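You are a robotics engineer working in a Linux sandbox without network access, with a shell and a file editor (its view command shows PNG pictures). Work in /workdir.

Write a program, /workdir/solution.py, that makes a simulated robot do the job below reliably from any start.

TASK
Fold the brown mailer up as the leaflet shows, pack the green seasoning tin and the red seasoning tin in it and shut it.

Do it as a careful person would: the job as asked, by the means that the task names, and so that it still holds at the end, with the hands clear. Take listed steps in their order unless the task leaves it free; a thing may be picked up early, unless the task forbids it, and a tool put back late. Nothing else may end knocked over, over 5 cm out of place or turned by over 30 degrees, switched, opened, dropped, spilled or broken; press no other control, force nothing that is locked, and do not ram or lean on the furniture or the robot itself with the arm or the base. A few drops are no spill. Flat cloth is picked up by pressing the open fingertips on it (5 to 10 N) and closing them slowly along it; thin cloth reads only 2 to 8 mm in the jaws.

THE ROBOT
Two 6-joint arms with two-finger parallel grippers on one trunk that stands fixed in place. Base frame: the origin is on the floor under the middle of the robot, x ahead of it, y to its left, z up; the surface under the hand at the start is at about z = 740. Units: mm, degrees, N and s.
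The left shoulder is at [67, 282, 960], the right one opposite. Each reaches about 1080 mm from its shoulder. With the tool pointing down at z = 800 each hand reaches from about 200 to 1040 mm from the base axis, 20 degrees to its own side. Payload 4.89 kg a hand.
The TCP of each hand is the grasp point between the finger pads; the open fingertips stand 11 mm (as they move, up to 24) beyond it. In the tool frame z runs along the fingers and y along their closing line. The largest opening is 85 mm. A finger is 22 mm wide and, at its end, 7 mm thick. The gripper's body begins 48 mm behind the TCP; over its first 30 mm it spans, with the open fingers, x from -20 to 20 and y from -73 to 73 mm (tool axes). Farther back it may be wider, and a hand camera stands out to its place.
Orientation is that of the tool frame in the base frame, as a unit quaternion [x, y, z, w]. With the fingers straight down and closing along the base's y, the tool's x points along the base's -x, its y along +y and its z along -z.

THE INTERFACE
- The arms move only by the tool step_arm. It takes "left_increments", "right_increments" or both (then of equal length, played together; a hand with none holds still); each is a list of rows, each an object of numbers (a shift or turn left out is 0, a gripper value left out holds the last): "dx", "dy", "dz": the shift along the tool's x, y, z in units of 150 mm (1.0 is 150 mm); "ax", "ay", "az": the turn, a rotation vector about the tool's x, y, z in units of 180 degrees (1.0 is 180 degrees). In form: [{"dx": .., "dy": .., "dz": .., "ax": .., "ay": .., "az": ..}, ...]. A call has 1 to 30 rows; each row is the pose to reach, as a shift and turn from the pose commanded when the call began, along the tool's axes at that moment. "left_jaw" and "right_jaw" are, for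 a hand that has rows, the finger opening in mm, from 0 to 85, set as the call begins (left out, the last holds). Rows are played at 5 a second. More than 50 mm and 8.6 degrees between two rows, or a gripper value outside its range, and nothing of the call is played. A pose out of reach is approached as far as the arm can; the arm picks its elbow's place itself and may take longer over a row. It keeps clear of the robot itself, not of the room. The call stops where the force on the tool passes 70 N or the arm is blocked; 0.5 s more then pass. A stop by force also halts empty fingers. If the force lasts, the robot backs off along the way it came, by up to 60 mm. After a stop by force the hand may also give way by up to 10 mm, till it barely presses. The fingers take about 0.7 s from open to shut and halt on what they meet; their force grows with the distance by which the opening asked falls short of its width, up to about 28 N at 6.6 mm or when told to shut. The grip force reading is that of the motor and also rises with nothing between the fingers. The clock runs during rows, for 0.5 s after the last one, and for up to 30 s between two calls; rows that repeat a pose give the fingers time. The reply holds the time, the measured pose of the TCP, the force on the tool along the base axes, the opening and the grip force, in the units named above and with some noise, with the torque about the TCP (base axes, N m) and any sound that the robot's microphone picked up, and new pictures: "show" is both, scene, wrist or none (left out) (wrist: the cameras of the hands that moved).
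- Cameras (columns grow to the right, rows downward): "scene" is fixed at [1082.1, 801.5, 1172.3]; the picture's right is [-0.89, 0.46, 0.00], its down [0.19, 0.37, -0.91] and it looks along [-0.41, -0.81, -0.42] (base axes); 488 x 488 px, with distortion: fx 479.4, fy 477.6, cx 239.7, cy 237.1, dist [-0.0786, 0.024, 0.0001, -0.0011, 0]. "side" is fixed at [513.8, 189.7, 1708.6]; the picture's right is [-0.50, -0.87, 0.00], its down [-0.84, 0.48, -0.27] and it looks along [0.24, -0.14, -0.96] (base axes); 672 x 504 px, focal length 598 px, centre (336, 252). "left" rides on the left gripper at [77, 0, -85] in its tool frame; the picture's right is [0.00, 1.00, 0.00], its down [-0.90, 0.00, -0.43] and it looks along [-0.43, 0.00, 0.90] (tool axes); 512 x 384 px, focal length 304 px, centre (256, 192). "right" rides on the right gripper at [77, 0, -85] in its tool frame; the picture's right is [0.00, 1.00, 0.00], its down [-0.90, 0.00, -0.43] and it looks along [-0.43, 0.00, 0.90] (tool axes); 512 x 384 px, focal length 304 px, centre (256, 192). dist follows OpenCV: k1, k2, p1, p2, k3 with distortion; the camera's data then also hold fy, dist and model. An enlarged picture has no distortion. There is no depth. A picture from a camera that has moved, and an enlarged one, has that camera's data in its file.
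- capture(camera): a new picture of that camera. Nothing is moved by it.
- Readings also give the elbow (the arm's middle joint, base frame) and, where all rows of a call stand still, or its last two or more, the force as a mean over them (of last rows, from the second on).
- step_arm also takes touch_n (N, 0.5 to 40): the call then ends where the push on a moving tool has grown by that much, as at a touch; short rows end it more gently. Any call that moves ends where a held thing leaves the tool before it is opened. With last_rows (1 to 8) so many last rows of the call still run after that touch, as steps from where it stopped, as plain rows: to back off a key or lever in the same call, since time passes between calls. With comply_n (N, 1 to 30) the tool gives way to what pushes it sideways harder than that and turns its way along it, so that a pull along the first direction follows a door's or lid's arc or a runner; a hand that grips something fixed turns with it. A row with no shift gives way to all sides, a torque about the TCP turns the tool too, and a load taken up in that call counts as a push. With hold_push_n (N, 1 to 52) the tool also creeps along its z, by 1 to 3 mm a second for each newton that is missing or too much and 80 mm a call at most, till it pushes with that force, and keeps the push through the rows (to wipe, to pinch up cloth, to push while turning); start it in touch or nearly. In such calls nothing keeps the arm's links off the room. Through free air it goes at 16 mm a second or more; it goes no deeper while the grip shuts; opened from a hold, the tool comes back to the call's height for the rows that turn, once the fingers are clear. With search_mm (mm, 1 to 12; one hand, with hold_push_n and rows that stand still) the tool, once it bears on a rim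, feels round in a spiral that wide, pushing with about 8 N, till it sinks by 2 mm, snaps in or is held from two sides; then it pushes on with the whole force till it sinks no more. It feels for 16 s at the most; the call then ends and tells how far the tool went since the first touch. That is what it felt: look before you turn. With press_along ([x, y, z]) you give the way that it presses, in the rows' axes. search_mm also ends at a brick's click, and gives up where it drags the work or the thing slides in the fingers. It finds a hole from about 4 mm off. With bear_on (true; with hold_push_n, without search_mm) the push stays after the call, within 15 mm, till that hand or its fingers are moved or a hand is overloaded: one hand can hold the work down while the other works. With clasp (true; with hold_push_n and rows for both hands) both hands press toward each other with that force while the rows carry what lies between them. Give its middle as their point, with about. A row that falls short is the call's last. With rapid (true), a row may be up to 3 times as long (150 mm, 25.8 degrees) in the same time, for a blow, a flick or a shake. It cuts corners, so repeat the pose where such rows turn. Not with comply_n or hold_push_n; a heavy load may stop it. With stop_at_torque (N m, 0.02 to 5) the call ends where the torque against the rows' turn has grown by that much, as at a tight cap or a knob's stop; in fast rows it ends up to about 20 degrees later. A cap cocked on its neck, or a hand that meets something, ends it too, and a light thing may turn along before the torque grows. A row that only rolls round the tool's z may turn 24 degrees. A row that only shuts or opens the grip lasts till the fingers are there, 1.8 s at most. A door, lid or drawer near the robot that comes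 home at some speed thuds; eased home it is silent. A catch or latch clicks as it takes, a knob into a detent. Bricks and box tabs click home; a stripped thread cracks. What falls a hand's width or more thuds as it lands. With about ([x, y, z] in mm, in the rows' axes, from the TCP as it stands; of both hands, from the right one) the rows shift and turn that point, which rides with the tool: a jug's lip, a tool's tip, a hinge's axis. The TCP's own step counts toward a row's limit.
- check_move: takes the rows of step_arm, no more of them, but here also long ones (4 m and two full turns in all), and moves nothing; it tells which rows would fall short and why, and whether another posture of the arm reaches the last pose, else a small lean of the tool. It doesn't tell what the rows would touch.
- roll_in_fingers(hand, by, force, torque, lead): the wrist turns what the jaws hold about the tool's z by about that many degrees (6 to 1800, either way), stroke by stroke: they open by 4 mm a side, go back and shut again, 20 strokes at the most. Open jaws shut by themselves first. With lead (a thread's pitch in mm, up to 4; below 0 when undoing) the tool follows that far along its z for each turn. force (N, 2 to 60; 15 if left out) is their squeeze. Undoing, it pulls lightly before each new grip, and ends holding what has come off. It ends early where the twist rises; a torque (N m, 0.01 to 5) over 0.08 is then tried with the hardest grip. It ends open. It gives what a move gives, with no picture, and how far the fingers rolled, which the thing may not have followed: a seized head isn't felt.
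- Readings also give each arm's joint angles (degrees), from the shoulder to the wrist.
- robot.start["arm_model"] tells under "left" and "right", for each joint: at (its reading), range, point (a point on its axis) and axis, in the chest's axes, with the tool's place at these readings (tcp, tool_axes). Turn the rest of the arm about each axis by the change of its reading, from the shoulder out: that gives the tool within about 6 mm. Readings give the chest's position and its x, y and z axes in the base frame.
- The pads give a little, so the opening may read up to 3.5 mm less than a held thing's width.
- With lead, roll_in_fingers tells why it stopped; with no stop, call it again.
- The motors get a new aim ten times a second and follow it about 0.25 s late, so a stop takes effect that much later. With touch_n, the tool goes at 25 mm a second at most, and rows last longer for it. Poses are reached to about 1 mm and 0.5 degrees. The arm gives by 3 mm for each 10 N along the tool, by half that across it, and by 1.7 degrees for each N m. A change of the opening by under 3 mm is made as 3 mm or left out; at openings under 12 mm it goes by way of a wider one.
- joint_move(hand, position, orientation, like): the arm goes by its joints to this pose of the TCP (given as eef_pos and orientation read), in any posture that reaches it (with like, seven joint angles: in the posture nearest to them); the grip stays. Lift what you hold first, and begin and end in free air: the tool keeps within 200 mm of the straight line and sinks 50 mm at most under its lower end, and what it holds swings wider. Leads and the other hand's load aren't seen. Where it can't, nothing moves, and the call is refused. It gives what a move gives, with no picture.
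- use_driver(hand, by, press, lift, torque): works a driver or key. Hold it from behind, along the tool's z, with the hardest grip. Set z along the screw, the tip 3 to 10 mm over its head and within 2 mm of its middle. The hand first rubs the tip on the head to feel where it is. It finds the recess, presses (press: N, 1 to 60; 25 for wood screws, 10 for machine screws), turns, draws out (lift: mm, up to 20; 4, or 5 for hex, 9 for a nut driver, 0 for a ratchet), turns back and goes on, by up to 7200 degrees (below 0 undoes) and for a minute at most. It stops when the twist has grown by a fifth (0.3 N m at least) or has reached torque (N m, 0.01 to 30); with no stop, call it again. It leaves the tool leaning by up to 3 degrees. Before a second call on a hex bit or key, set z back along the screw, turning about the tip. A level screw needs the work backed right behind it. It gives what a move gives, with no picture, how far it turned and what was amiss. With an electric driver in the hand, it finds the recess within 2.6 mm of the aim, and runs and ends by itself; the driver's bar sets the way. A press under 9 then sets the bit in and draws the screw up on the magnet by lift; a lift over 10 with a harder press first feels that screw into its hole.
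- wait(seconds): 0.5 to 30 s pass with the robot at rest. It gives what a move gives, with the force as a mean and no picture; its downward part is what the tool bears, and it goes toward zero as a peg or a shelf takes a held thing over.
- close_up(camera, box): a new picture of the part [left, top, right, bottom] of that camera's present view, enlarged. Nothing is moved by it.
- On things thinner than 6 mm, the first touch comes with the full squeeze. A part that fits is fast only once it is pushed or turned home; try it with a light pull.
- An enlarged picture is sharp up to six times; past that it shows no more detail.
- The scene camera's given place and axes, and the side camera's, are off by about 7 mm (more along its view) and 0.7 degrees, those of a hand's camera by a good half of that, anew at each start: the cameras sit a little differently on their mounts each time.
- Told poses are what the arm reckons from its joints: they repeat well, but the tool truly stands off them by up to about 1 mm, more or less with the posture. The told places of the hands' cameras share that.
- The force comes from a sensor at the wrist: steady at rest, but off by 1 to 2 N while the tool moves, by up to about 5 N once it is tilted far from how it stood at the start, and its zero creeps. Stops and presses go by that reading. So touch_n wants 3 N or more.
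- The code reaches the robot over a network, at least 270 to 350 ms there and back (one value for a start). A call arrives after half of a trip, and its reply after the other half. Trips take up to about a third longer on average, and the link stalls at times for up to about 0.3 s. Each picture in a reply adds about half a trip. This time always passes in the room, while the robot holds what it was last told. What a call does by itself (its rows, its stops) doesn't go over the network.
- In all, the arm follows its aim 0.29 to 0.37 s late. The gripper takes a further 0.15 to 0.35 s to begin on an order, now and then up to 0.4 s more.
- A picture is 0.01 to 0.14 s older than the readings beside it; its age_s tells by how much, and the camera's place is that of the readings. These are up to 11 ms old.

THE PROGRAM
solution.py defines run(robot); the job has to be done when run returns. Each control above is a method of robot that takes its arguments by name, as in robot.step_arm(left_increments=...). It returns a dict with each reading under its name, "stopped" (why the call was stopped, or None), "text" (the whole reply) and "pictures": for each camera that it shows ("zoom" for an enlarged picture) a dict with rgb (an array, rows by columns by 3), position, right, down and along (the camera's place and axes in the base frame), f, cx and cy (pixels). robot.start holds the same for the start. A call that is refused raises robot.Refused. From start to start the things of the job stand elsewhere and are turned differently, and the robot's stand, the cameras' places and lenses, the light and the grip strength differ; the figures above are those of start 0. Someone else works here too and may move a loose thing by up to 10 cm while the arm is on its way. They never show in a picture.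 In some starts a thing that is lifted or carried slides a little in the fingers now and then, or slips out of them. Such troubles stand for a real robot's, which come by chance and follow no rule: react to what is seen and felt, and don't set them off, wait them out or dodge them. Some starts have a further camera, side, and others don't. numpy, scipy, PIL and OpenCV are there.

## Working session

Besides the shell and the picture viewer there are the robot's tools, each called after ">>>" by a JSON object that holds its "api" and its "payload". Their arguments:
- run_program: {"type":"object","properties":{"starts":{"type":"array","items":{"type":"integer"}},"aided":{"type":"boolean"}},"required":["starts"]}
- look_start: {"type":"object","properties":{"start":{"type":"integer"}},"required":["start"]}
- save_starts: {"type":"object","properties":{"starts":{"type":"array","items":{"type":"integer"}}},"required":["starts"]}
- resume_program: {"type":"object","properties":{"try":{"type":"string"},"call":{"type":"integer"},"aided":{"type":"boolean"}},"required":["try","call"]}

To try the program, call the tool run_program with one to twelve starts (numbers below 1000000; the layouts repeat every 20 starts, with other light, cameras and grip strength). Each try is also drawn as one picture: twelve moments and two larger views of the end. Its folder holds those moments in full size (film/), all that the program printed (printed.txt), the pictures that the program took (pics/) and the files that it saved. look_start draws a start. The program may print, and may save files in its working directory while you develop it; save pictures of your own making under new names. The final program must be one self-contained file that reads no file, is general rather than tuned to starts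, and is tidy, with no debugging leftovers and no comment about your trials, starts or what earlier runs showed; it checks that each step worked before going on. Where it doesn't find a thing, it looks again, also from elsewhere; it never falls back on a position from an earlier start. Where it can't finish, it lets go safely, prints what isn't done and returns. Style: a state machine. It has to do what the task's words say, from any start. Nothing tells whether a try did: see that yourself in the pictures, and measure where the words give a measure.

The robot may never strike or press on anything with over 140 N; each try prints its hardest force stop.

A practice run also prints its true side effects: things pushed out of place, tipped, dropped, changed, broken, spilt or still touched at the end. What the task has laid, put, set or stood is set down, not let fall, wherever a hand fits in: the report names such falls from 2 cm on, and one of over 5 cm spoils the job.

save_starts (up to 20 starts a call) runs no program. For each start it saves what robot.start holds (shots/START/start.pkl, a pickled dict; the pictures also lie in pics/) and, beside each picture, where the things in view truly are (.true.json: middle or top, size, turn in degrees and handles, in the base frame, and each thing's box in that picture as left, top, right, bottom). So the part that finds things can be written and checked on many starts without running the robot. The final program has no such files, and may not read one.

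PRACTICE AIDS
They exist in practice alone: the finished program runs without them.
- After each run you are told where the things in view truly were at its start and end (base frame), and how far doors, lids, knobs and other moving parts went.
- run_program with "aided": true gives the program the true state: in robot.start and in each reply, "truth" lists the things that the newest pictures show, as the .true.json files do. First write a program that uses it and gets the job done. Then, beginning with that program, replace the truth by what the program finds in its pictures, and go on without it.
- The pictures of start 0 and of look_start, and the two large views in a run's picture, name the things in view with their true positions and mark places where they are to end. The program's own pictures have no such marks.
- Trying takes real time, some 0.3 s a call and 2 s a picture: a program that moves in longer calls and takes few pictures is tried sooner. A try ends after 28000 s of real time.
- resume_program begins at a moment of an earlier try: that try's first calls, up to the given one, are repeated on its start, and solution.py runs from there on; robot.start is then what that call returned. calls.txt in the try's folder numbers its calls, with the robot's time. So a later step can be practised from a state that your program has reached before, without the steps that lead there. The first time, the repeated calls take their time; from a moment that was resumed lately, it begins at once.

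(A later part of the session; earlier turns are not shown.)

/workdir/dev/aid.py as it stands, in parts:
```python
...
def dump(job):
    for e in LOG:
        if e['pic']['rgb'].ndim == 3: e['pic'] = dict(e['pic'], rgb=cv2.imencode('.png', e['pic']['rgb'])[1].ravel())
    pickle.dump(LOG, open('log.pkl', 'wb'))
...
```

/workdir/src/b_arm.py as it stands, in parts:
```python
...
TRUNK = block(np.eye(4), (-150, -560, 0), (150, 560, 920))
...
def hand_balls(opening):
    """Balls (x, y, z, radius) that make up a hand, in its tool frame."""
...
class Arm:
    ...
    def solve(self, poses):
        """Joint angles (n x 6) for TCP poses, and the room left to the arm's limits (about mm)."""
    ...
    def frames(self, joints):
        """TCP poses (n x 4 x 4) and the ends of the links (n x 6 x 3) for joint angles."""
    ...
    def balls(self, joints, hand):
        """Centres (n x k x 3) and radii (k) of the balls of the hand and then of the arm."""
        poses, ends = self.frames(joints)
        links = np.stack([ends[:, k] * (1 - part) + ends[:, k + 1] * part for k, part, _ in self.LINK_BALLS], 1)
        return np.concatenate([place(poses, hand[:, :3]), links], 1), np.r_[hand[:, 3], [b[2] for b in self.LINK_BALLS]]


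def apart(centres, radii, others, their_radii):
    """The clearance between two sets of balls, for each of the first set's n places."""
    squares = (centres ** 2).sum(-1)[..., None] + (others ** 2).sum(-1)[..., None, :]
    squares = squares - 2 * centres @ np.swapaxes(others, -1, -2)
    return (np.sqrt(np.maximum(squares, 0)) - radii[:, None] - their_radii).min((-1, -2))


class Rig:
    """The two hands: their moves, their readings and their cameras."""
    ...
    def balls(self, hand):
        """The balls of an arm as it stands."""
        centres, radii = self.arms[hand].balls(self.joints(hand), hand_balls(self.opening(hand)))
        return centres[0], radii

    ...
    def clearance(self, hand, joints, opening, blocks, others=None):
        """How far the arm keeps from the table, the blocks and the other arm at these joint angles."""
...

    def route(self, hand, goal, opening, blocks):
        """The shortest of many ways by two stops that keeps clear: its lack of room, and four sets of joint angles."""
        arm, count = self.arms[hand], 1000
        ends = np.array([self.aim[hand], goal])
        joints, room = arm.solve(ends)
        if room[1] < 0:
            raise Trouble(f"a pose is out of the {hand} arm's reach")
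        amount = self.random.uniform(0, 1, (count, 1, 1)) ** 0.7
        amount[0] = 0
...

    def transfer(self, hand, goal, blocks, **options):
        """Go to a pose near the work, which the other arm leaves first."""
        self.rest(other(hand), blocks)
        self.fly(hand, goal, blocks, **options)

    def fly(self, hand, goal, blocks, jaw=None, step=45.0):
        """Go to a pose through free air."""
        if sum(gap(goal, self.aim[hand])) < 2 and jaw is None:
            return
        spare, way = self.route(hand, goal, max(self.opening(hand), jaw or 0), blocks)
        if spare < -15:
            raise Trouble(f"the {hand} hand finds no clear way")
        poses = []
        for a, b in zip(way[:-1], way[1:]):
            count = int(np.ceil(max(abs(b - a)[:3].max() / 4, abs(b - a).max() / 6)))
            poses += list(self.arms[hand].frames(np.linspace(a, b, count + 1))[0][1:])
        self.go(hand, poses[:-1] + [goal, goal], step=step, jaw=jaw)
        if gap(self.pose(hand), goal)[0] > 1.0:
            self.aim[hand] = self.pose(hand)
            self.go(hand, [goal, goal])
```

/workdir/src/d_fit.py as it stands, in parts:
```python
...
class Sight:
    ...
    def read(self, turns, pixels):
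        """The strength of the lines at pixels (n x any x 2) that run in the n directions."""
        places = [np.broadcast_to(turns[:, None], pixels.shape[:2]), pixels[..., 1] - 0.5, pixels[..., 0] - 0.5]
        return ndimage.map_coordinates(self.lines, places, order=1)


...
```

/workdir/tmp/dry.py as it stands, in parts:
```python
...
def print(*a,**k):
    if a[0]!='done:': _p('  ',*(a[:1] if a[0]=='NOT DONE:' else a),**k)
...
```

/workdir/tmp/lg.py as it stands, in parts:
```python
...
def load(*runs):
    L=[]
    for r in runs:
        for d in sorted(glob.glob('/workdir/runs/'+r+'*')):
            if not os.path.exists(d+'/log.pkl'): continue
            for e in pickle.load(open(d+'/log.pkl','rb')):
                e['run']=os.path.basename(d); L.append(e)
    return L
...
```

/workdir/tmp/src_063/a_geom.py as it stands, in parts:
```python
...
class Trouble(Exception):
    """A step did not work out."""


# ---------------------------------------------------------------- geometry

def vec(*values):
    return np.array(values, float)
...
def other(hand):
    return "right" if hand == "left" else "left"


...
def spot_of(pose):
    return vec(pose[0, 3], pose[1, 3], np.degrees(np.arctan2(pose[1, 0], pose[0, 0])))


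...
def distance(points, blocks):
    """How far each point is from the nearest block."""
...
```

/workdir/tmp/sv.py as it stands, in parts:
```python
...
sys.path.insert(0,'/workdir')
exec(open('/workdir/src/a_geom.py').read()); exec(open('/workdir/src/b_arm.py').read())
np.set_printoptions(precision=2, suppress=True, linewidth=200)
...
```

```bash
cd /workdir && sed -n 290,560p src/h_job.py; cat mk.py dev/aid.py dev/truth_eyes.py
```

```text
        """Get a stage ready. Returns the working hand, its side, and a function that places its ways."""
        _, hand, side, _ = self.stations[name]
        self.bring_mailer(name)
        self.hold(STAGES[name].hold_name, other(hand), side)
        self.bring_mailer(name)
        self.hold(STAGES[name].hold_name, other(hand), side)
        return hand, side, lambda poses: self.box @ sided(poses, side)

    # ------------------------------------------------ folding

    def crease(self, stage, name):
        """Catch a free edge of the flat card and push it up, so that it stays off the table."""
        rig, edge = self.rig, EDGES[name]
        hand, side, at = self.prepare(stage)
        if name == "side" and not self.locked:
            self.straighten_walls(hand, side, at)
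        if self.edge_height(name, side) < 9:
            rig.transfer(hand, at(edge.at(0, 8, 40)), self.blocks(), jaw=20)
            rig.go(hand, at(edge.at(0, 8, 6)))
            if not rig.touch(hand, 14):
                raise Trouble("the fingers did not find the table")
            height = rig.pose(hand)[2, 3] - tip_reach(20) - TABLE + 0.7
            rig.go(hand, [at(edge.at(0, 7, height))] * 2)
            inward = -self.box[:3, :3] @ (edge.out * (side, 1, 1))
            rig.push(hand, [rig.aim[hand]] * 7, edge.force, inward)
            angles = list(np.linspace(0, edge.angle, int(edge.angle * edge.length / 171) + 1)[1:]) + [edge.angle]
            rig.push(hand, at([edge.at(angle) for angle in angles]) @ inverse(at(edge.at(0))) @ rig.aim[hand], edge.force, inward)
            rig.go(hand, at([edge.at(edge.angle, 8), edge.at(0, 12, 0.7 * edge.length * sin(edge.angle))]), step=8)
            rig.go_by(hand, 30 * Z)
            self.folds.update({("inner", side): 22} if name == "side" else {name: 17})
            self.see_mailer([hand], [("inner", side), ("top", side)] if name == "side" else [name], side)
        if self.edge_height(name, side) < 9:
            raise Trouble("the edge still lies on the table")

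    def edge_height(self, name, side):
        edge = EDGES[name]
        tip = (edge.hinge + edge.out * edge.length) * (side, 1, 0)
        return place(panel_poses(self.folds)[("inner", side) if name == "side" else name], tip)[2]

    def overfold(self, hand, at, end):
        """Creases spring back, so a wall is held well past upright for a while."""
        self.rig.go(hand, at([on_wall(end, angle) for angle in list(np.linspace(82, 156, 8)) + [156, 156]]), step=12)
        self.rig.wait(14)
        self.rig.go(hand, at([on_wall(end, angle) for angle in np.linspace(150, 72, 7)] + [on_wall(end, 72, 12)]), step=12)

    def fold_back(self):
        rig = self.rig
        hand, side, at = self.prepare("back")
        if self.fold("back") < 50:
            rig.transfer(hand, shift(25 * Z) @ at(UNDER_LID[0]), self.blocks(), jaw=20)
            rig.go(hand, at(UNDER_LID[:2]))
            rig.go(hand, at(UNDER_LID[2:]), step=5)
            self.folds["back"] = 68
            rig.go(hand, at(LID_OVER), step=20)
            rig.go(hand, at(LID_OVER[-2:2:-1] + [on_wall(1, 58, 45)]), step=25)
        else:
            rig.transfer(hand, at(on_wall(1, 58, 45)), self.blocks(), jaw=20)
        rig.go(hand, at(on_wall(1, 62, 8)))
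        self.overfold(hand, at, 1)
        rig.go(hand, at(on_wall(1, 72, 35)))
        self.folds.update({"back": 90, ("back ear", 1): -15, ("back ear", -1): -15})
        self.see_mailer([hand], ["back", "lid", "tuck", ("back ear", 1), ("back ear", -1)], side)
        if self.fold("back") < 82:
            raise Trouble("the back wall does not stay upright")

    def fold_front(self):
        rig = self.rig
        hand, side, at = self.prepare("front")
        if self.fold("front") < 45:
            rig.transfer(hand, shift(25 * Z) @ at(UNDER_FRONT[0]), self.blocks(), jaw=20)
            rig.go(hand, at(UNDER_FRONT[:2]))
            rig.go(hand, at(UNDER_FRONT[2:]), step=5)
            rig.go(hand, at([on_wall(-1, angle) for angle in (50, 60, 72)]))
        else:
            rig.transfer(hand, shift(40 * Z) @ at(on_wall(-1, 62, 25)), self.blocks(), jaw=20)
            rig.go(hand, at(on_wall(-1, 62, 25)))
        self.overfold(hand, at, -1)
        rig.go_by(hand, 60 * Z)
        self.folds.update({"front": 90, ("front ear", 1): -15, ("front ear", -1): -15})
        self.see_mailer([hand], ["front", ("front ear", 1), ("front ear", -1)], side)
        if self.fold("front") < 82:
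            raise Trouble("the front wall does not stay upright")

    def fold_ear(self, stage, end):
        rig = self.rig
        hand, side, at = self.prepare(stage)
        wall, ear = ("back", ("back ear", side)) if end > 0 else ("front", ("front ear", side))
        way = ear_way(end, np.clip(self.fold(wall) - 2, 80, 92))
        rig.transfer(hand, at(shift((70, 10, 50) if end > 0 else (0, 0, 70)) @ way[0]), self.blocks(), jaw=0)
        rig.go(hand, at(way[0]))
        rig.go(hand, at(way[1:] + way[-1:]), step=12, angle=7)
        rig.wait(12)
        rig.go(hand, at(way[-2:5:-1] + [shift(15, 0, 60) @ way[6]]), step=15)
        self.folds[ear] = 90
        self.see_mailer([hand], [ear], side)
        if self.fold(ear) < 75:
            raise Trouble("the ear does not stay in")

    def straighten_walls(self, hand, side, at):
        """The side wall only fits over the ears if the front and back walls stand upright."""
        rig = self.rig
        if self.fold("front") < 87:
            way = [flank((55, y, 40), Y, 0, 15) for y in (-85, -52)]
            rig.transfer(hand, shift(60 * Z) @ at(way[0]), self.blocks(), jaw=0)
            rig.go(hand, at([way[0], way[1], way[1], way[0]]), step=8)
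            rig.go_by(hand, 60 * Z)
        if self.fold("back") < 87:
            up = vec(cos(35) * sin(45), sin(35) * sin(45), cos(45))
            way = [tool((78, y, 35), -up, np.cross(np.cross(up, Z), -up)) for y in (90, 63)]
            rig.transfer(hand, at(shift(80, 5, 20) @ way[0]), self.blocks(), jaw=0)
            rig.go(hand, at(way[0]))
            rig.go(hand, at([way[1], way[1], way[0]]), step=8)
            rig.go(hand, at(shift(80, 5, 20) @ way[0]))
        if min(self.fold("front"), self.fold("back")) < 87:
            self.see_mailer([hand], ["front", "back"], side)

    def roll_side(self, stage):
        """Raise the side flap, roll it over the ears, and press its tabs into the floor's slots."""
        rig = self.rig
        hand, side, at = self.prepare(stage)
        chain = [(name, side) for name in ("outer", "top", "inner")]
        if self.fold(chain[0]) < 30:
            rig.transfer(hand, shift(30 * Z) @ at(SIDE_UP[0]), self.blocks(), jaw=20)
            rig.go(hand, at(SIDE_UP[0]))
            rig.go(hand, at(SIDE_UP[1:6]), step=5)
            rig.go(hand, at(SIDE_UP[6:]), step=12)
            steps = ROLL
        else:
            rig.transfer(hand, at(shift(70, 0, 50) @ ROLL[3][0]), self.blocks(), jaw=ROLL[3][1])
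            rig.go(hand, at(shift(70, 0, 8) @ ROLL[3][0]))
            steps = ROLL[3:]
        for pose, opening in steps:
            rig.go(hand, [at(pose)] * 2, step=8, angle=7, jaw=opening)
        clicks = rig.clicks
        rig.go(hand, [at(SQUEEZE)] * 6, jaw=7)
        rig.push(hand, [rig.aim[hand]] * 16, 48, -Z)
        rig.push(hand, [rig.aim[hand]] * 12, 30, -Z, jaw=20)
        rig.go(hand, rig.aim[hand] @ shift(0, 0, -110))
        rig.aim[hand] = rig.pose(hand)
        self.folds.update(zip(chain, (90, 92, 88) if rig.clicks > clicks else (50, 33, 70)))
        self.see_mailer([hand], chain, side)
        if abs(self.fold(chain[0]) - 90) > 8 or abs(sum(map(self.fold, chain)) - 270) > 12:
            raise Trouble("the side wall is not locked")
        self.locked.append(side)

    def fold_wing(self, stage):
        rig = self.rig
        hand, side, at = self.prepare(stage)
        way = wing_way(self.fold("back") + self.fold("lid") - 90)
        rig.transfer(hand, at(shift(55, 0, 10) @ way[0]), self.blocks(), jaw=0)
        rig.go(hand, at(way[0]))
        rig.go(hand, at(way[1:] + way[-1:]), step=12, angle=7)
        rig.wait(12)
        rig.go(hand, at(way[-2:3:-1] + [shift(15, -50, 30) @ way[4]]), step=15)
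        self.folds["wing", side] = 98
        self.see_mailer([hand], [("wing", side), "lid"], side)
        if self.fold(("wing", side)) < 90:
            raise Trouble("the wing does not stay in")

    def fold_tuck(self):
        rig = self.rig
        hand, side, at = self.prepare("tuck")
        lid, tuck = self.fold("back") + self.fold("lid") - 90, self.fold("tuck")
        rig.transfer(hand, at(on_tuck(lid, tuck, 30) @ shift(0, 0, -55)), self.blocks(), jaw=40)
        rig.go(hand, at(on_tuck(lid, tuck, 30)), step=15)
        rig.go(hand, [at(on_tuck(lid, tuck))] * 6, jaw=0)
        if rig.opening(hand) > 1.5:
            rig.go(hand, at([on_tuck(*step) for step in TUCK_OVER if step[1] > tuck + 10]), step=12, angle=5)
            rig.wait(12)
            rig.go(hand, at([on_tuck(-40, 110), on_tuck(-25, 80)]), step=12, angle=5)
            self.folds.update({"lid": -18, "tuck": 69})
        rig.jaw(hand, 40, rows=3)
        rig.go(hand, rig.aim[hand] @ shift(0, 0, -70))
        self.see_mailer([hand], ["lid", "tuck"], side)
        if self.fold("tuck") < 60:
            raise Trouble("the tuck flap does not stay folded")

    # ------------------------------------------------ packing and shutting

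    def see_tin(self, colour, hands):
        if colour not in self.tins:
            self.tins[colour] = lying(self.board, TABLE + BOARD[2])
        points = place(self.tins[colour], BOARD_OUTLINE * (1.6, 1.2, 1))
        self.tins[colour] = self.eyes.tin(self.eyes.look(hands, points, Z, self.blocks()), colour, self.tins[colour], self.board)

    def pick(self, colour, hand):
        """Take a tin by its long sides."""
        rig = self.rig
        self.see_tin(colour, [hand])
        for _ in range(4):
            tin = self.tins[colour]
            rooms = [self.planner.reach(hand, pose @ TIN_GRIP, self.blocks(board=False), 76)[0] for pose in (tin, tin @ HALF_TURN)]
            rolls = rig.arms[hand].solve([tin @ TIN_GRIP, tin @ HALF_TURN @ TIN_GRIP, self.box @ TIN_GRIP])[0][:, 5]
            if min(rooms[1], 25) - abs(rolls[1] - rolls[2]) / 20 > min(rooms[0], 25) - abs(rolls[0] - rolls[2]) / 20:
                tin = tin @ HALF_TURN
            rig.transfer(hand, shift(60 * Z) @ tin @ TIN_GRIP, self.blocks(), jaw=76)
            self.tins[colour] = self.eyes.tin(self.eyes.capture(hand), colour, tin, self.board)
            if sum(gap(tin, self.tins[colour])) < 12:
                break
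        else:
            raise Trouble("the tin does not stay in one place")
        rig.go(hand, np.array([shift(30 * Z), np.eye(4)]) @ self.tins[colour] @ TIN_GRIP, step=15)
        rig.jaw(hand, 40, rows=6)
        if not TIN[0] - 5 < rig.opening(hand) < TIN[0] + 3:
            rig.jaw(hand, 80)
            rig.go_by(hand, 60 * Z)
            raise Trouble("the fingers missed the tin")
        rig.load[hand] = np.c_[place(inverse(TIN_GRIP), [(x, y, 12) for x in (-15, 15) for y in (-34, 0, 34)]), [17] * 6]

    def pack(self, colour):
        rig = self.rig
        _, hand, _, _ = self.stations["pack"]
        self.bring_mailer("pack")
        self.release()
        side = -1 if 1 in self.packed.values() else 1
        way = tin_way(side)
        try:
            self.pick(colour, hand)
            rig.go_by(hand, 40 * Z, step=15)
            rig.transfer(hand, self.box @ way[0] @ TIN_GRIP, self.blocks(), step=30)
            rig.busy.add(hand)
            self.see_mailer([other(hand)], side=rig.arms[other(hand)].side * self.box[1, 0] * 2, coming=rig.balls_at(hand, self.box @ way @ TIN_GRIP))
            grip = self.eyes.held_tin(self.eyes.capture(hand), colour, TIN_GRIP)
            rig.go(hand, self.box @ way @ grip, step=12, angle=5)
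            rig.touch(hand, 12)
            rig.load[hand] = np.zeros((0, 4))
            rig.jaw(hand, 61)
            rig.go(hand, [rig.aim[hand] @ shift(0, 0, -30)] + list(self.box @ np.array([shift(0, -20, 50), shift(0, -70, 100)]) @ TIN_GRIP), step=15)
        finally:
            rig.busy.discard(hand)
        self.packed[colour] = side
        self.see_mailer([hand])

    def shut(self):
        """One fingertip brings the lid down while the other guides the tuck flap behind the front wall."""
        rig = self.rig
        hand, side, at = self.prepare("shut")
        start = shift(6 * Y) @ on_lid(min(self.fold("back") + self.fold("lid") - 96, -10), *LID_DOWN[0][1:])
        rig.transfer(hand, at(start @ shift(0, 0, -45)), self.blocks(), jaw=85)
        rig.go(hand, at(start), step=15)
        rig.go(hand, at([on_lid(*step) for step in LID_DOWN[1:]]), step=12)
        for step in TUCK_IN + LID_HOME:
            rig.go(hand, [at(on_lid(*step))] * 2, step=6, angle=5, jaw=step[3])
        rig.wait(12)
        rig.go_by(hand, 80 * Z, step=10)
        self.folds.update(SHUT)
        self.see_mailer([hand], ["lid"], side)
        if self.fold("back") + self.fold("lid") < 176:
            raise Trouble("the lid is not shut")


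def run(robot):
    Job(robot).run()
#!/usr/bin/env python3
"""mk.py final | mk.py [truth] [last=N] [tries=N] [resume=RUN:CALL] [extra dev files]"""
import sys,glob,pickle
a=sys.argv[1:]; o=dict(x.split('=') for x in a if '=' in x)
s=''.join(open(f).read() for f in sorted(glob.glob('/workdir/src/*.py')))
if 'final' not in a:
    r=None
    if 'resume' in o:
        run,c=o['resume'].split(':'); S=pickle.load(open(glob.glob('/workdir/runs/'+run+'*')[0]+'/saved.pkl','rb')); r=S[int(c)]
    s+='\nRESUME=%r\nLAST=%s\nTRIES=%s\n'%(r,o.get('last',99),o.get('tries',4))+open('/workdir/dev/aid.py').read()
    if 'truth' in a: s+=open('/workdir/dev/truth_eyes.py').read()
    for f in a:
        if '=' not in f and f!='truth': s+=open('/workdir/dev/'+f+'.py').read()
open('/workdir/solution.py','w').write(s); exec(compile(s,'solution.py','exec'),{}); print(len(s.splitlines()),'lines')

# ================= dev: truth eyes and logging
import pickle, time, os
np.set_printoptions(precision=1, suppress=True, linewidth=200)
TRUTH, LOG, CALLS, T0 = {}, [], [0], time.time()
FULL = {n: 'brown mailer ' + ({'front': 'front wall', 'back': 'back wall', 'lid': 'lid', 'tuck': 'tuck flap'}.get(n) or ('left ', 'right ')[n[1] > 0] + {'outer': 'outer wall', 'top': 'wall top', 'inner': 'inner wall', 'wing': 'lid wing'}.get(n[0], n[0])) for n in PANELS if n != 'floor'}
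def absorb(reply):
    if 'truth' in reply:
        TRUTH['fresh'] = reply['truth']
        for t in reply['truth']: TRUTH[t['name']] = t
def true_box(): t = TRUTH['brown mailer']; return lying((*t['centre'][:2], t['yaw']))
def true_folds(): return {n: TRUTH[f]['now'] for n, f in FULL.items() if f in TRUTH}
def short(folds): return ' '.join('%s=%.0f' % (n[:2] if isinstance(n, str) else ''.join(w[0] for w in n[0].split()) + '+-'[n[1] < 0], v) for n, v in folds.items() if abs(v) > 1.5)
_call = Rig.call
def call(self, control, **a):
    r = _call(self, control, **a); CALLS[0] += 1; absorb(r)
    if r.get('stopped') and 'touch_n' not in a and 'left the tool' not in r['stopped'] or 'out of reach' in r['text']: print('  !!', CALLS[0], r.get('stopped') or 'out of reach')
    return r
Rig.call = call
_capture = Eyes.capture
def capture(self, hand):
    p = _capture(self, hand)
    p.entry = dict(call=CALLS[0], hand=hand, pic=self.rig.readings['pictures'][hand], pose=p.tcp, balls=[self.rig.balls(h) for h in HANDS], grey=self.grey[hand], truth=TRUTH.get('fresh'), what='survey')
    LOG.append(p.entry); return p
Eyes.capture = capture
def dump(job):
    for e in LOG:
        if e['pic']['rgb'].ndim == 3: e['pic'] = dict(e['pic'], rgb=cv2.imencode('.png', e['pic']['rgb'])[1].ravel())
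    pickle.dump(LOG, open('log.pkl', 'wb'))
def peek(rig):
    try: rig.call('capture', camera='side')
    except Trouble: rig.call('capture', camera='scene')
if RESUME: Eyes.__init__ = lambda self, rig: setattr(self, 'rig', rig)
KEEP = ('table', 'box', 'board', 'home', 'parking', 'stations', 'folds', 'locked', 'tins', 'packed', 'holding')
SAVED, TOLD = {}, {}
_print = print
def print(*a, **k):
    if a[0] != 'done:': _print(*a, **k)
def run(robot):
    absorb(robot.start); first = 0
    if RESUME and 'arm_model' not in robot.start: robot.start['arm_model'] = pickle.loads(RESUME)[1]['arm_model']
    job = Job(robot)
    if RESUME:
        first, d = pickle.loads(RESUME)
        for k in KEEP: setattr(job, k, d[k])
        job.eyes.__dict__.update(d['eyes']); job.planner = Planner(job.rig.arms, job.table, d['leaflet']); job.planner.leaflet = d['leaflet']; job.rig.aim = d['aim']; CALLS[0] = d['calls']; TRUTH.update(d['truth'])
        if job.holding: job.rig.busy.add(job.holding[1])
    def wrapped(k, action):
        def go():
            if k: SAVED[CALLS[0]] = pickle.dumps((k, dict({n: getattr(job, n) for n in KEEP}, eyes={n: v for n, v in job.eyes.__dict__.items() if n != 'rig'}, leaflet=job.planner.leaflet, aim=job.rig.aim, calls=CALLS[0], truth=TRUTH)))
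            start = CALLS[0]
            try: action()
            finally:
                if k == 0 and job.stations:
                    print('  park', job.parking, ' '.join('%s%s%s%d' % ('' if i and (v[0] == list(job.stations.values())[::-1][i - 1][0]).all() else '(%d,%d,%d)' % tuple(v[0]), v[1][0], '+-'[v[2] < 0], v[3]) for i, v in enumerate(list(job.stations.values())[::-1])))
                if job.box is not None: print('  #%d %ds' % (CALLS[0], time.time() - T0), '%d,%d,%d' % tuple(spot_of(job.box)), short({n: v for n, v in job.folds.items() if abs(v - TOLD.get(n, 0)) > 2.5})); TOLD.update(job.folds)
                pickle.dump(SAVED, open('saved.pkl', 'wb'))
        return go
    job.states = [(n, wrapped(k, a)) for k, (n, a) in enumerate(job.states)][first:LAST]
    job.TRIES = TRIES
    if LAST < 99 or TRIES < 4: job.give_up = lambda state: print('NOT DONE'); job.clear_hands = lambda: None
    try: job.run()
    finally: dump(job)
_planner = Planner.__init__
def planner(self, arms, table, leaflet): _planner(self, arms, table, leaflet); self.leaflet = leaflet
Planner.__init__ = planner
def mailer(self, picture, box, folds, loose):
    picture.entry.update(what='mailer', box=box, folds=dict(folds), loose=list(loose))
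    names = [t['name'] for t in TRUTH['fresh']]
    if 'brown mailer' not in names or any(FULL[n] not in names for n in loose): peek(self.rig)
    picture.entry.update(true_box=true_box(), true_folds=true_folds())
    return true_box(), {**folds, **true_folds()}
def board(self, picture, spot):
    picture.entry.update(what='board', spot=spot)
    if 'prep board' not in [t['name'] for t in TRUTH['fresh']]: peek(self.rig)
    t = TRUTH['prep board']; picture.entry.update(true=t); return vec(*t['centre'][:2], spot[2] + wrap(2 * (t['yaw'] - spot[2])) / 2)
def tin(self, picture, colour, pose, board):
    picture.entry.update(what='tin', colour=colour, tin=pose, board=board)
    spot, _ = seek_tin(Chart([picture], TABLE + 25, pose[:3, 3], 200, 2), colour)
    t = min([t for t in TRUTH['fresh'] if t['name'] == 'seasoning tin'], key=lambda t: np.linalg.norm(t['centre'][:2] - spot[:2]))
    picture.entry.update(true=t); yaw = spot_of(pose)[2]
    return lying((*t['centre'][:2], yaw + wrap(2 * (t['yaw'] + 90 - yaw)) / 2), t['foot_top_z'][0])
def held_tin(self, picture, colour, grip):
    picture.entry.update(what='held', colour=colour); return grip
Eyes.mailer, Eyes.board, Eyes.tin, Eyes.held_tin = mailer, board, tin, held_tin
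def calibrate(self, pictures, box):
    for p in pictures: p.entry['calib'] = True
    return box
Eyes.calibrate = calibrate
```

```bash
cd /workdir && cat tmp/dry.py tmp/dry_more.py tmp/dryall.sh tmp/lg.py; cat tmp/dry.txt | tail -80
```

```text
exec(open('/workdir/tmp/lg.py').read())
import time,traceback,inspect
LAY=pickle.load(open('/workdir/tmp/layouts.pkl','rb'))
class Fake:
    class Refused(Exception): pass
    def __init__(s,n):
        s.start=pickle.load(open('/workdir/shots/%d/start.pkl'%n,'rb')); s.arms={h:Arm(s.start,h) for h in HANDS}; s.r=dict(s.start); s.calls=0; s.rows=0; s.cmd={}; s.notes=[]; s.caps=0
        for h in HANDS:
            s.cmd[h]=shift(s.r[h+'_eef_pos']); s.cmd[h][:3,:3]=Rotation.from_quat(s.r[h+'_orientation']).as_matrix()
    def reply(s,**k): s.calls+=1; return dict(s.r,**{'stopped':None,'text':'',**k})
    def wait(s,seconds): return s.reply()
    def capture(s,camera): s.caps+=1; return s.reply()
    def step_arm(s,**a):
        h='left' if 'left_increments' in a else 'right'; P=[]; who=[f.name for f in traceback.extract_stack()]
        for r in a[h+'_increments']:
            T=shift(r['dx']*150,r['dy']*150,r['dz']*150); T[:3,:3]=Rotation.from_rotvec(vec(r['ax'],r['ay'],r['az'])*np.pi).as_matrix(); P.append(s.cmd[h]@T)
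        s.rows+=len(P); stop=None; text=''
        if 'touch_n' in a: P=[shift(0,0,8)@P[-1]]; stop='touch'
        j,room=s.arms[h].solve(np.array([s.cmd[h]]+P)); where=[w for w in who if hasattr(Job,w) or hasattr(Eyes,w)][-2:]
        if room[1:].min()<0: s.notes.append('%s reach %.0f %s'%(h,room[1:].min(),where))
        if abs(np.diff(j,axis=0)).max()>60: s.notes.append('%s jump %s'%(h,where))
        if s.job.planner:
            shape=hand_balls(30); c,rad=s.arms[h].balls(j[1:],shape); o=s.job.rig.balls(other(h)); k=len(shape)-3
            m={'room':(distance(c,s.job.planner.blocks)-rad).min(),'arms':min(apart(c[:,k:],rad[k:],*o).min(),apart(c,rad,o[0][k:],o[1][k:]).min()),'table':(c[:,k:,2]-rad[k:]).min()-TABLE,'hands':apart(c,rad,*o).min()+12}
            for key,v in m.items():
                if v<0: s.notes.append('%s %s %.0f %s'%(h,key,v,where))
        s.cmd[h]=P[-1]; s.r[h+'_eef_pos']=P[-1][:3,3].tolist(); s.r[h+'_orientation']=Rotation.from_matrix(P[-1][:3,:3]).as_quat().tolist(); s.r[h+'_joint angles']=np.insert(j[-1],2,0).tolist()
        s.r[h+'_contact_force']=[0,0,a['hold_push_n'] if a.get('bear_on') else 0]
        if h+'_jaw' in a:
            w=a[h+'_jaw']; s.r[h+'_grip_width']=9.1 if w<9 and ('hold' in who or 'roll_side' in who) and 'transfer' not in who else 3.1 if w==0 and 'fold_tuck' in who and 'hold' not in who else 54 if w==40 and 'pick' in who else w
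        if 'roll_side' in who and a.get('hold_push_n',0)>40: text='heard: click, click'
        return s.reply(stopped=stop,text=text)
def fake_eyes(n,job,robot):
    l=LAY[n]; rng=np.random.default_rng(n+SEED)
    def layout(self):
        for h in HANDS: self.rig.fly(h,tool((440,310*self.rig.arms[h].side,1250),-Z,-X,85),[],jaw=85)
        return lying(l['table']+rng.normal(0,1,3)*(5,5,.5)),lying(l['leaflet']+rng.normal(0,1,3)*(4,4,1)),l['blank'].copy(),l['board'].copy()
    Eyes.layout=layout; Eyes.capture=lambda self,hand:self.rig.call('capture',camera=hand)
    Eyes.mailer=lambda self,p,box,folds,*a,**k:(box@lying(rng.normal(0,1,3)*(1,1,.3),0),folds)
    Eyes.board=lambda self,p,spot:spot; Eyes.calibrate=lambda self,p,box:box; Eyes.held_tin=lambda self,p,c,grip:grip
    Eyes.tin=lambda self,p,c,pose,board:lying(board,TABLE+7)@shift(0,50 if c=='red' else -50,0)@turn(Z,90) if gap(pose,lying(board,TABLE+7))[0]<20 else pose
    if os.path.exists('/workdir/tmp/dry_more.py'): exec(open('/workdir/tmp/dry_more.py').read(),{**globals(),**locals()})
SEED=int(os.environ.get('SEED',0))
_p=print
def print(*a,**k):
    if a[0]!='done:': _p('  ',*(a[:1] if a[0]=='NOT DONE:' else a),**k)
for n in map(int,sys.argv[1:]):
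    t=time.time(); robot=Fake(n); job=robot.job=Job(robot); fake_eyes(n,job,robot); job.TRIES=int(os.environ.get('TRIES',1))
    job.give_up=lambda s:None
    try: job.run()
    except Exception: traceback.print_exc()
    _p(n,'%.0fs calls %d pics %d rows %d'%(time.time()-t,robot.calls,robot.caps,robot.rows),robot.notes[:6],flush=True)
if os.environ.get('DBG') and not hasattr(Rig,'_r'):
    Rig._r=Rig.route
    def route(self,hand,goal,opening,blocks):
        sp,way=self._r(hand,goal,opening,blocks)
        if sp<-5:
            arm=self.arms[hand]; print(hand,'spare %.0f'%sp,'from',self.aim[hand][:3,3],way[0],'to',goal[:3,3],way[-1],'given',self.clearance(hand,way[[0,-1]],opening,blocks),'other',self.aim[other(hand)][:3,3],[f.name for f in traceback.extract_stack()][-5:-2])
        return sp,way
    Rig.route=route
cd /workdir; (python3 tmp/dry.py 0 1 2 3 4 5 6 7 8 9 > tmp/o1.txt 2>&1 & python3 tmp/dry.py 10 11 12 13 14 15 16 17 18 19 > tmp/o2.txt 2>&1; wait); cat tmp/o1.txt tmp/o2.txt | cut -c1-330
import pickle,glob,sys,os
import numpy as np, cv2
_s=''.join(open(f).read() for f in sorted(glob.glob('/workdir/src/*.py')))
exec(compile(_s,'src','exec'),globals())
np.set_printoptions(precision=1, suppress=True, linewidth=200)
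def load(*runs):
    L=[]
    for r in runs:
        for d in sorted(glob.glob('/workdir/runs/'+r+'*')):
            if not os.path.exists(d+'/log.pkl'): continue
            for e in pickle.load(open(d+'/log.pkl','rb')):
                e['run']=os.path.basename(d); L.append(e)
    return L
def rgb(e): return cv2.imdecode(e['pic']['rgb'],cv2.IMREAD_COLOR)
def pic(e):
    p=Picture(e['hand'],dict(e['pic'],rgb=rgb(e)),e['pose'],e['balls']); p.balance(e['grey']); return p
def sheet(ims,cols,path='/workdir/tmp/m.png',scale=1.0):
    ims=[cv2.resize(i,None,fx=scale,fy=scale,interpolation=cv2.INTER_AREA) for i in ims]
    while len(ims)%cols: ims.append(np.zeros_like(ims[0]))
    cv2.imwrite(path,np.vstack([np.hstack(ims[k:k+cols]) for k in range(0,len(ims),cols)])[...,::-1])
def label(im,t): im=im.copy(); cv2.putText(im,t,(4,22),0,0.8,(255,255,0),2); return im
0 40s calls 398 pics 65 rows 3748 []
1 36s calls 404 pics 65 rows 3915 []
   trouble (fold the second back ear in): a pose is out of the left arm's reach
2 32s calls 206 pics 34 rows 2135 []
   trouble (put the board back): there is no free way for the board
3 42s calls 396 pics 63 rows 3935 []
4 44s calls 404 pics 65 rows 3912 []
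5 51s calls 397 pics 65 rows 3808 []
6 33s calls 444 pics 71 rows 4362 []
7 54s calls 406 pics 65 rows 3878 []
   right spare -28 from [ 340.  -540.  1131.1] [-49.3 -30.5 113.6  83.1  90.  -49.3] to [736.6 -57.1 825.2] [   6.6   52.3   65.1   97.8   52.1 -120.2] given [114.1  45.4] other [702.1 236.6 785.6] ['<lambda>', 'fold_ear', 'transfer']
   trouble (fold the second back ear in): the right hand finds no clear way
8 38s calls 198 pics 34 rows 1958 []
   right spare -31 from [ 340.  -540.  1131.1] [-49.3 -30.5 113.7  83.1  90.  -49.3] to [420.6 316.9 809.9] [ 68.5  76.3  25.7  73.3 145.2 -56.3] given [150.1  54.8] other [540.4 153.4 805.7] ['see_mailer', 'look', 'transfer']
   trouble (crease the front wall): the right hand finds no clear way
9 26s calls 65 pics 18 rows 679 []
10 54s calls 397 pics 65 rows 3966 []
11 39s calls 407 pics 67 rows 3886 []
12 47s calls 388 pics 63 rows 3773 []
   right spare -9 from [ 340.  -540.  1131.1] [-49.3 -30.5 113.6  83.1  90.  -49.3] to [ 830.4 -451.4  903. ] [-14.   48.6  53.5  91.3  84.8  25.5] given [150.   40.3] other [ 340.   540.  1131.1] ['see_tin', 'look', 'transfer']
13 40s calls 374 pics 59 rows 3553 []
14 30s calls 406 pics 65 rows 3847 []
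15 61s calls 423 pics 69 rows 4125 []
16 45s calls 416 pics 67 rows 3986 []
17 51s calls 398 pics 65 rows 3837 []
   right spare -8 from [515.   38.7 863.5] [ 47.6  40.2  83.8 108.  131.6 113.4] to [ 617.5   96.3 1131.4] [ 36.1  37.2  43.1  83.  100.7  75.8] given [30.8 59.1] other [665.3  63.5 766.1] ['see_mailer', 'look', 'transfer']
18 37s calls 394 pics 65 rows 3709 []
19 39s calls 394 pics 65 rows 3751 []
```

```bash
cd /workdir && cat > tmp/dry_more.py <<'EOF'
if os.environ.get('DBG') and not hasattr(Rig,'_r'):
    Rig._r=Rig.route
    def route(self,hand,goal,opening,blocks):
        try: sp,way=self._r(hand,goal,opening,blocks)
        except Trouble:
            print(hand,'unreach',goal[:3,3],self.arms[hand].solve(goal),[f.name for f in traceback.extract_stack()][-6:-2], spot_of(job.box), job.stations); raise
        if sp<-5:
            arm=self.arms[hand]; print(hand,'spare %.0f'%sp,'from',self.aim[hand][:3,3],way[0],'to',goal[:3,3],way[-1],'given',self.clearance(hand,way[[0,-1]],opening,blocks),'other',self.aim[other(hand)][:3,3],[f.name for f in traceback.extract_stack()][-5:-2])
            pickle.dump(dict(hand=hand,goal=goal,opening=opening,blocks=blocks,aim=self.aim,readings={k:v for k,v in self.readings.items() if k!='pictures'},load=self.load),open('/workdir/tmp/route_%d.pkl'%n,'wb'))
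        return sp,way
    Rig.route=route
EOF
(OMP_NUM_THREADS=1 DBG=1 python3 tmp/dry.py 2 8 13 > tmp/o1.txt 2>&1 & OMP_NUM_THREADS=1 DBG=1 python3 tmp/dry.py 9 18 > tmp/o2.txt 2>&1; wait); cat tmp/o1.txt tmp/o2.txt | cut -c1-1500
```

```text
   left unreach [710.5  26.1 825.2] (array([[  17.4,   82.3,    0. ,   41.6,   78.6, -167.1]]), array([-7.8])) ['run', '<lambda>', 'fold_ear', 'transfer'] [ 500.2  -23.4 -135.2] {'shut': (array([ 500.,  -25., -135.]), 'left', -1, np.float64(37.13826721287819)), 'pack': (array([ 500.,  -25., -135.]), 'right', 1, np.float64(37.13826721287819)), 'tuck': (array([ 500.,  -25., -135.]), 'left', -1, np.float64(37.13826721287819)), 'first wing': (array([ 500.,  -25., -135.]), 'right', 1, np.float64(26.78385395859266)), 'second wing': (array([ 500.,  -25., -135.]), 'left', -1, np.float64(37.13826721287819)), 'second side': (array([ 500.,  -25., -135.]), 'left', -1, np.float64(37.13826721287819)), 'second ears': (array([ 500.,  -25., -135.]), 'left', -1, np.float64(27.76074986591489)), 'first side': (array([ 625.,   25., -150.]), 'right', 1, np.float64(54.77243496578569)), 'first ears': (array([ 625.,   25., -150.]), 'right', 1, np.float64(54.77243496578569)), 'front': (array([ 625.,   25., -150.]), 'right', -1, np.float64(16.13263732148981)), 'back': (array([ 625.,   25., -150.]), 'right', -1, np.float64(40.57530212402344)), 'crease tuck': (array([ 625.,   25., -150.]), 'right', -1, np.float64(40.57530212402344)), 'crease front': (array([ 625.,   25., -150.]), 'right', 1, np.float64(30.589659327423533))}
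   trouble (fold the second back ear in): a pose is out of the left arm's reach
2 28s calls 206 pics 34 rows 2135 []
   right spare -28 from [ 340.  -540.  1131.1] [-49.3 -30.5 113.6  83.1  90.  -49.3] to [736.6 -57.1 825.2] [   6.6   52.3   65.1   97.8   52.1 -120.2] given [114.1  45.4] other [702.1 236.6 785.6] ['<lambda>', 'fold_ear', 'transfer']
   trouble (fold the second back ear in): the right hand finds no clear way
8 36s calls 198 pics 34 rows 1958 []
   right spare -9 from [ 340.  -540.  1131.1] [-49.3 -30.5 113.6  83.1  90.  -49.3] to [ 830.4 -451.4  903. ] [-14.   48.6  53.5  91.3  84.8  25.5] given [150.   40.3] other [ 340.   540.  1131.1] ['see_tin', 'look', 'transfer']
13 31s calls 374 pics 59 rows 3553 []
   right spare -31 from [ 340.  -540.  1131.1] [-49.3 -30.5 113.7  83.1  90.  -49.3] to [420.6 316.9 809.9] [ 68.5  76.3  25.7  73.3 145.2 -56.3] given [150.1  54.8] other [540.4 153.4 805.7] ['see_mailer', 'look', 'transfer']
   trouble (crease the front wall): the right hand finds no clear way
9 20s calls 65 pics 18 rows 679 []
   right spare -8 from [515.   38.7 863.5] [ 47.6  40.2  83.8 108.  131.6 113.4] to [ 617.5   96.3 1131.4] [ 36.1  37.2  43.1  83.  100.7  75.8] given [30.8 59.1] other [665.3  63.5 766.1] ['see_mailer', 'look', 'transfer']
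18 36s calls 394 pics 65 rows 3709 []
```

```bash
cd /workdir && cat > tmp/rt.py <<'EOF'
exec(open('/workdir/tmp/lg.py').read())
import time
class R: pass
def rig_of(n):
    d=pickle.load(open('/workdir/tmp/route_%d.pkl'%n,'rb')); r=R(); r.start=pickle.load(open('/workdir/shots/%d/start.pkl'%n,'rb'))
    rig=Rig(r); rig.readings.update(d['readings']); rig.aim=d['aim']; rig.load=d['load']; return rig,d
for n in map(int,sys.argv[1:]):
    rig,d=rig_of(n); hand=d['hand']; t=time.time()
    sp,way=rig.route(hand,d['goal'],d['opening'],d['blocks']); print(n,'spare',sp,'%.1fs'%(time.time()-t)); print(way)
    if os.environ.get('V'):
      dense=np.concatenate([np.linspace(a,b,8) for a,b in zip(way[:-1],way[1:])])
      shape=hand_balls(d['opening']); c,r=rig.arms[hand].balls(dense,shape)
      for k in range(len(dense)):
        per=[(distance(c[k],[b])-r).min() for b in d['blocks']]
        print(k,rig.arms[hand].frames(dense[k])[0][0,:3,3],'block',np.argmin(per),'%.0f'%min(per),'other %.0f'%apart(c[k:k+1],r,*rig.balls(other(hand)))[0],'trunk %.0f'%(distance(c[k,:len(shape)],[TRUNK])-shape[:,3]).min())
EOF
V=1 python3 tmp/rt.py 8 9
```

```text
Traceback (most recent call last):
  File "/workdir/tmp/rt.py", line 8, in <module>
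    rig,d=rig_of(n); hand=d['hand']; t=time.time()
          ~~~~~~^^^
  File "/workdir/tmp/rt.py", line 5, in rig_of
    d=pickle.load(open('/workdir/tmp/route_%d.pkl'%n,'rb')); r=R(); r.start=pickle.load(open('/workdir/shots/%d/start.pkl'%n,'rb'))
                  ~~~~^^^^^^^^^^^^^^^^^^^^^^^^^^^^^^^^^^^^
FileNotFoundError: [Errno 2] No such file or directory: '/workdir/tmp/route_8.pkl'
```

```bash
cd /workdir && ls tmp/route_*; mv tmp/route_2.pkl tmp/route_13x.pkl 2>/dev/null; sed -i "s#'/workdir/tmp/route_%d.pkl'%n#'/workdir/tmp/route_%s.pkl'%sys.argv[1]#" tmp/dry_more.py; rm -f tmp/route_*; (OMP_NUM_THREADS=1 DBG=1 python3 tmp/dry.py 8 > tmp/o1.txt 2>&1 & OMP_NUM_THREADS=1 DBG=1 python3 tmp/dry.py 9 > tmp/o2.txt 2>&1; wait); V=1 python3 tmp/rt.py 8 9
```

```text
tmp/route_2.pkl
tmp/route_9.pkl
8 spare 0.0 0.8s
[[ -49.3  -30.5  113.6   83.1   90.   -49.3]
 [ -28.1  -22.7  107.3   84.6   90.   -28.1]
 [   9.4   22.7  117.1  122.2   51.2 -116.9]
 [   6.6   52.3   65.1   97.8   52.1 -120.2]]
0 [ 340.  -540.  1131.1] block 1 114 other 400 trunk 262
1 [ 351.  -530.3 1133.8] block 1 103 other 411 trunk 272
2 [ 361.8 -519.9 1136.3] block 1 93 other 421 trunk 281
3 [ 372.3 -508.7 1138.7] block 1 84 other 432 trunk 291
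4 [ 382.5 -496.6 1141. ] block 1 77 other 441 trunk 300
5 [ 392.4 -483.8 1143.1] block 1 73 other 448 trunk 309
6 [ 401.8 -470.1 1145.1] block 1 71 other 451 trunk 317
7 [ 410.8 -455.6 1146.9] block 1 72 other 452 trunk 325
8 [ 410.8 -455.6 1146.9] block 1 72 other 452 trunk 325
9 [ 454.8 -415.1 1106. ] block 1 50 other 445 trunk 335
10 [ 488.4 -365.3 1062.9] block 1 41 other 440 trunk 330
11 [ 510.  -308.4 1018.5] block 1 45 other 436 trunk 331
12 [ 518.4 -247.1  973.4] block 1 64 other 433 trunk 336
13 [ 513.1 -184.2  928.6] block 1 101 other 382 trunk 318
14 [ 494.3 -122.3  884.8] block 21 149 other 321 trunk 298
15 [462.5 -64.2 842.6] block 19 126 other 271 trunk 275
16 [462.5 -64.2 842.6] block 19 126 other 271 trunk 275
17 [508.1 -60.6 843.5] block 19 97 other 255 trunk 320
18 [551.8 -57.9 843.1] block 15 79 other 239 trunk 364
19 [593.5 -56.1 841.6] block 20 64 other 224 trunk 406
20 [633.1 -55.1 839. ] block 20 54 other 217 trunk 445
21 [670.2 -55.  835.4] block 20 43 other 216 trunk 482
22 [704.7 -55.6 830.7] block 16 37 other 221 trunk 517
23 [736.6 -57.1 825.2] block 16 45 other 231 trunk 549
9 spare -81.41892780517415 0.4s
[[-49.3 -30.5 113.7  83.1  90.  -49.3]
 [-53.  -28.4 100.5  72.1  90.  -53. ]
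 [ 63.7  49.   88.4 115.  147.3 -63.9]
 [ 68.5  76.3  25.7  73.3 145.2 -56.3]]
0 [ 340.  -540.  1131.1] block 15 448 other 288 trunk 272
1 [ 339.2 -542.9 1142.9] block 15 449 other 287 trunk 280
2 [ 338.3 -545.7 1154.7] block 15 449 other 286 trunk 289
3 [ 337.1 -548.2 1166.4] block 15 449 other 285 trunk 297
4 [ 335.7 -550.4 1178. ] block 15 450 other 284 trunk 306
5 [ 334.1 -552.4 1189.6] block 15 450 other 284 trunk 314
6 [ 332.4 -554.2 1201.1] block 15 450 other 283 trunk 323
7 [ 330.4 -555.7 1212.5] block 15 451 other 283 trunk 332
8 [ 330.4 -555.7 1212.5] block 15 451 other 283 trunk 332
9 [ 399.3 -545.5 1179.5] block 15 446 other 342 trunk 336
10 [ 477.1 -498.7 1135.6] block 1 372 other 368 trunk 354
11 [ 544.6 -411.4 1081.4] block 1 227 other 296 trunk 377
12 [ 582.3 -289.2 1018.3] block 1 97 other 136 trunk 378
13 [ 574.4 -146.7  947.6] block 1 161 other -32 trunk 345
14 [513.2  -4.8 871.5] block 19 118 other -17 trunk 246
15 [401.  113.4 791.9] block 5 37 other 65 trunk 70
16 [401.  113.4 791.9] block 5 37 other 65 trunk 70
17 [411.2 153.4 792.2] block 4 37 other 57 trunk 80
18 [418.8 190.2 793.5] block 4 38 other 55 trunk 88
19 [424.  223.6 795.6] block 4 41 other 58 trunk 93
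20 [426.7 253.2 798.4] block 4 43 other 63 trunk 96
21 [427.  278.7 801.8] block 4 47 other 70 trunk 96
22 [424.9 300.  805.7] block 11 51 other 77 trunk 94
23 [420.6 316.9 809.9] block 4 55 other 81 trunk 90
```

```bash
cd /workdir && python3 - <<'EOF'
import re
s=open('src/b_arm.py').read()
a=s.index("    def route(self, hand, goal, opening, blocks):"); b=s.index("    def transfer(self, hand, goal, blocks, **options):")
s=s[:a]+'''    def detours(self, hand, ends, count=800):
        """Ways (n x 4 sets of joint angles) between two poses by two stops, the shortest first."""
        arm = self.arms[hand]
        joints = arm.solve(ends)[0]
        amount = self.random.uniform(0, 1, (count, 1, 1)) ** 0.7
        amount[0] = 0
        rising = self.random.choice((1.0, 1.0, 0.1), (count, 2, 1))
        aside = self.random.normal(0, 1, (count, 2, 3)) * (170, 170, 50) * (1 - 0.6 * rising)
        away = (self.random.uniform(0, 380, (count, 2, 1)) * Z
                - self.random.uniform(-30, 130, (count, 2, 1)) * ends[:, :3, 2])
        stops = np.tile(ends, (count, 1, 1, 1))
        stops[..., :3, 3] += amount * (aside + rising * away)
        middle, room = arm.solve(stops)
        ways = np.concatenate([np.tile(joints[0], (count, 1, 1)), middle.reshape(-1, 2, 6),
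                               np.tile(joints[1], (count, 1, 1))], 1)
        ways = ways[(room.reshape(-1, 2).min(1) > 5) | (amount.ravel() == 0)]
        return ways[np.argsort(np.linalg.norm(np.diff(ways, axis=1)[..., :3], axis=2).sum(1))]

    def route(self, hand, goal, opening, blocks):
        """A short way to a pose that keeps clear, and by how much it fails to (0 or less)."""
        arm, ends = self.arms[hand], np.array([self.aim[hand], goal])
        joints, room = arm.solve(ends)
        if room[1] < 0:
            raise Trouble(f"a pose is out of the {hand} arm's reach")
        given, parts = self.clearance(hand, joints, opening, blocks), np.linspace(0, 1, 15)[1:, None]
        ways, best = self.detours(hand, ends), (-np.inf, None)
        for ways in np.array_split(ways, len(ways) // 16 + 1) + [None] * 40:
            if ways is None:
                ways = np.tile(best[1], (16, 1, 1))
                ways[:, 1:3] += self.random.normal(0, 1, (16, 2, 6)) * self.random.uniform(1, 16, (16, 2, 1))
                poses = arm.frames(ways[:, 1:3])[0]
                again, room = arm.solve(poses)
                sound = (room > 5) & (abs(again - ways[:, 1:3].reshape(-1, 6)).max(1) < 1)
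                ways = np.vstack([ways[sound.reshape(-1, 2).all(1)], [best[1]]])
            dense = (ways[:, :-1, None] * (1 - parts) + ways[:, 1:, None] * parts).reshape(-1, 6)
            off = np.linalg.norm(arm.frames(dense)[0][:, None, :3, 3] - ends[:, :3, 3], axis=2)
            wanted = np.minimum(self.MARGIN, (given - 2 + 0.25 * off).min(1))
            spare = (self.clearance(hand, dense, opening, blocks) - wanted).reshape(len(ways), -1).min(1)
            if spare.max() >= 0:
                return ways[np.argmax(spare >= 0)], 0.0
            best = max(best, (spare.max(), ways[spare.argmax()]), key=lambda entry: entry[0])
        return best[::-1]

'''+s[b:]
s=s.replace("spare, way = self.route(hand, goal,","way, spare = self.route(hand, goal,")
s=s.replace('''            raise Trouble(f"the {hand} hand finds no clear way")''','''            raise NoWay(f"the {hand} hand finds no clear way")''')
open('src/b_arm.py','w').write(s)
s=open('src/a_geom.py').read()
s=s.replace('''    """A step did not work out."""
''','''    """A step did not work out."""


class NoWay(Trouble):
    """A hand cannot get to a pose without coming too near something."""
''')
open('src/a_geom.py','w').write(s)
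s=open('tmp/dry_more.py').read().replace("try: sp,way=","try: way,sp=").replace("return sp,way","return way,sp"); open('tmp/dry_more.py','w').write(s)
s=open('tmp/rt.py').read().replace("sp,way=rig","way,sp=rig"); open('tmp/rt.py','w').write(s)
EOF
python3 tmp/rt.py 8 9 8 9 | grep spare
```

```text
8 spare 0.0 0.7s
9 spare 0.0 0.3s
8 spare 0.0 0.6s
9 spare 0.0 0.3s
```

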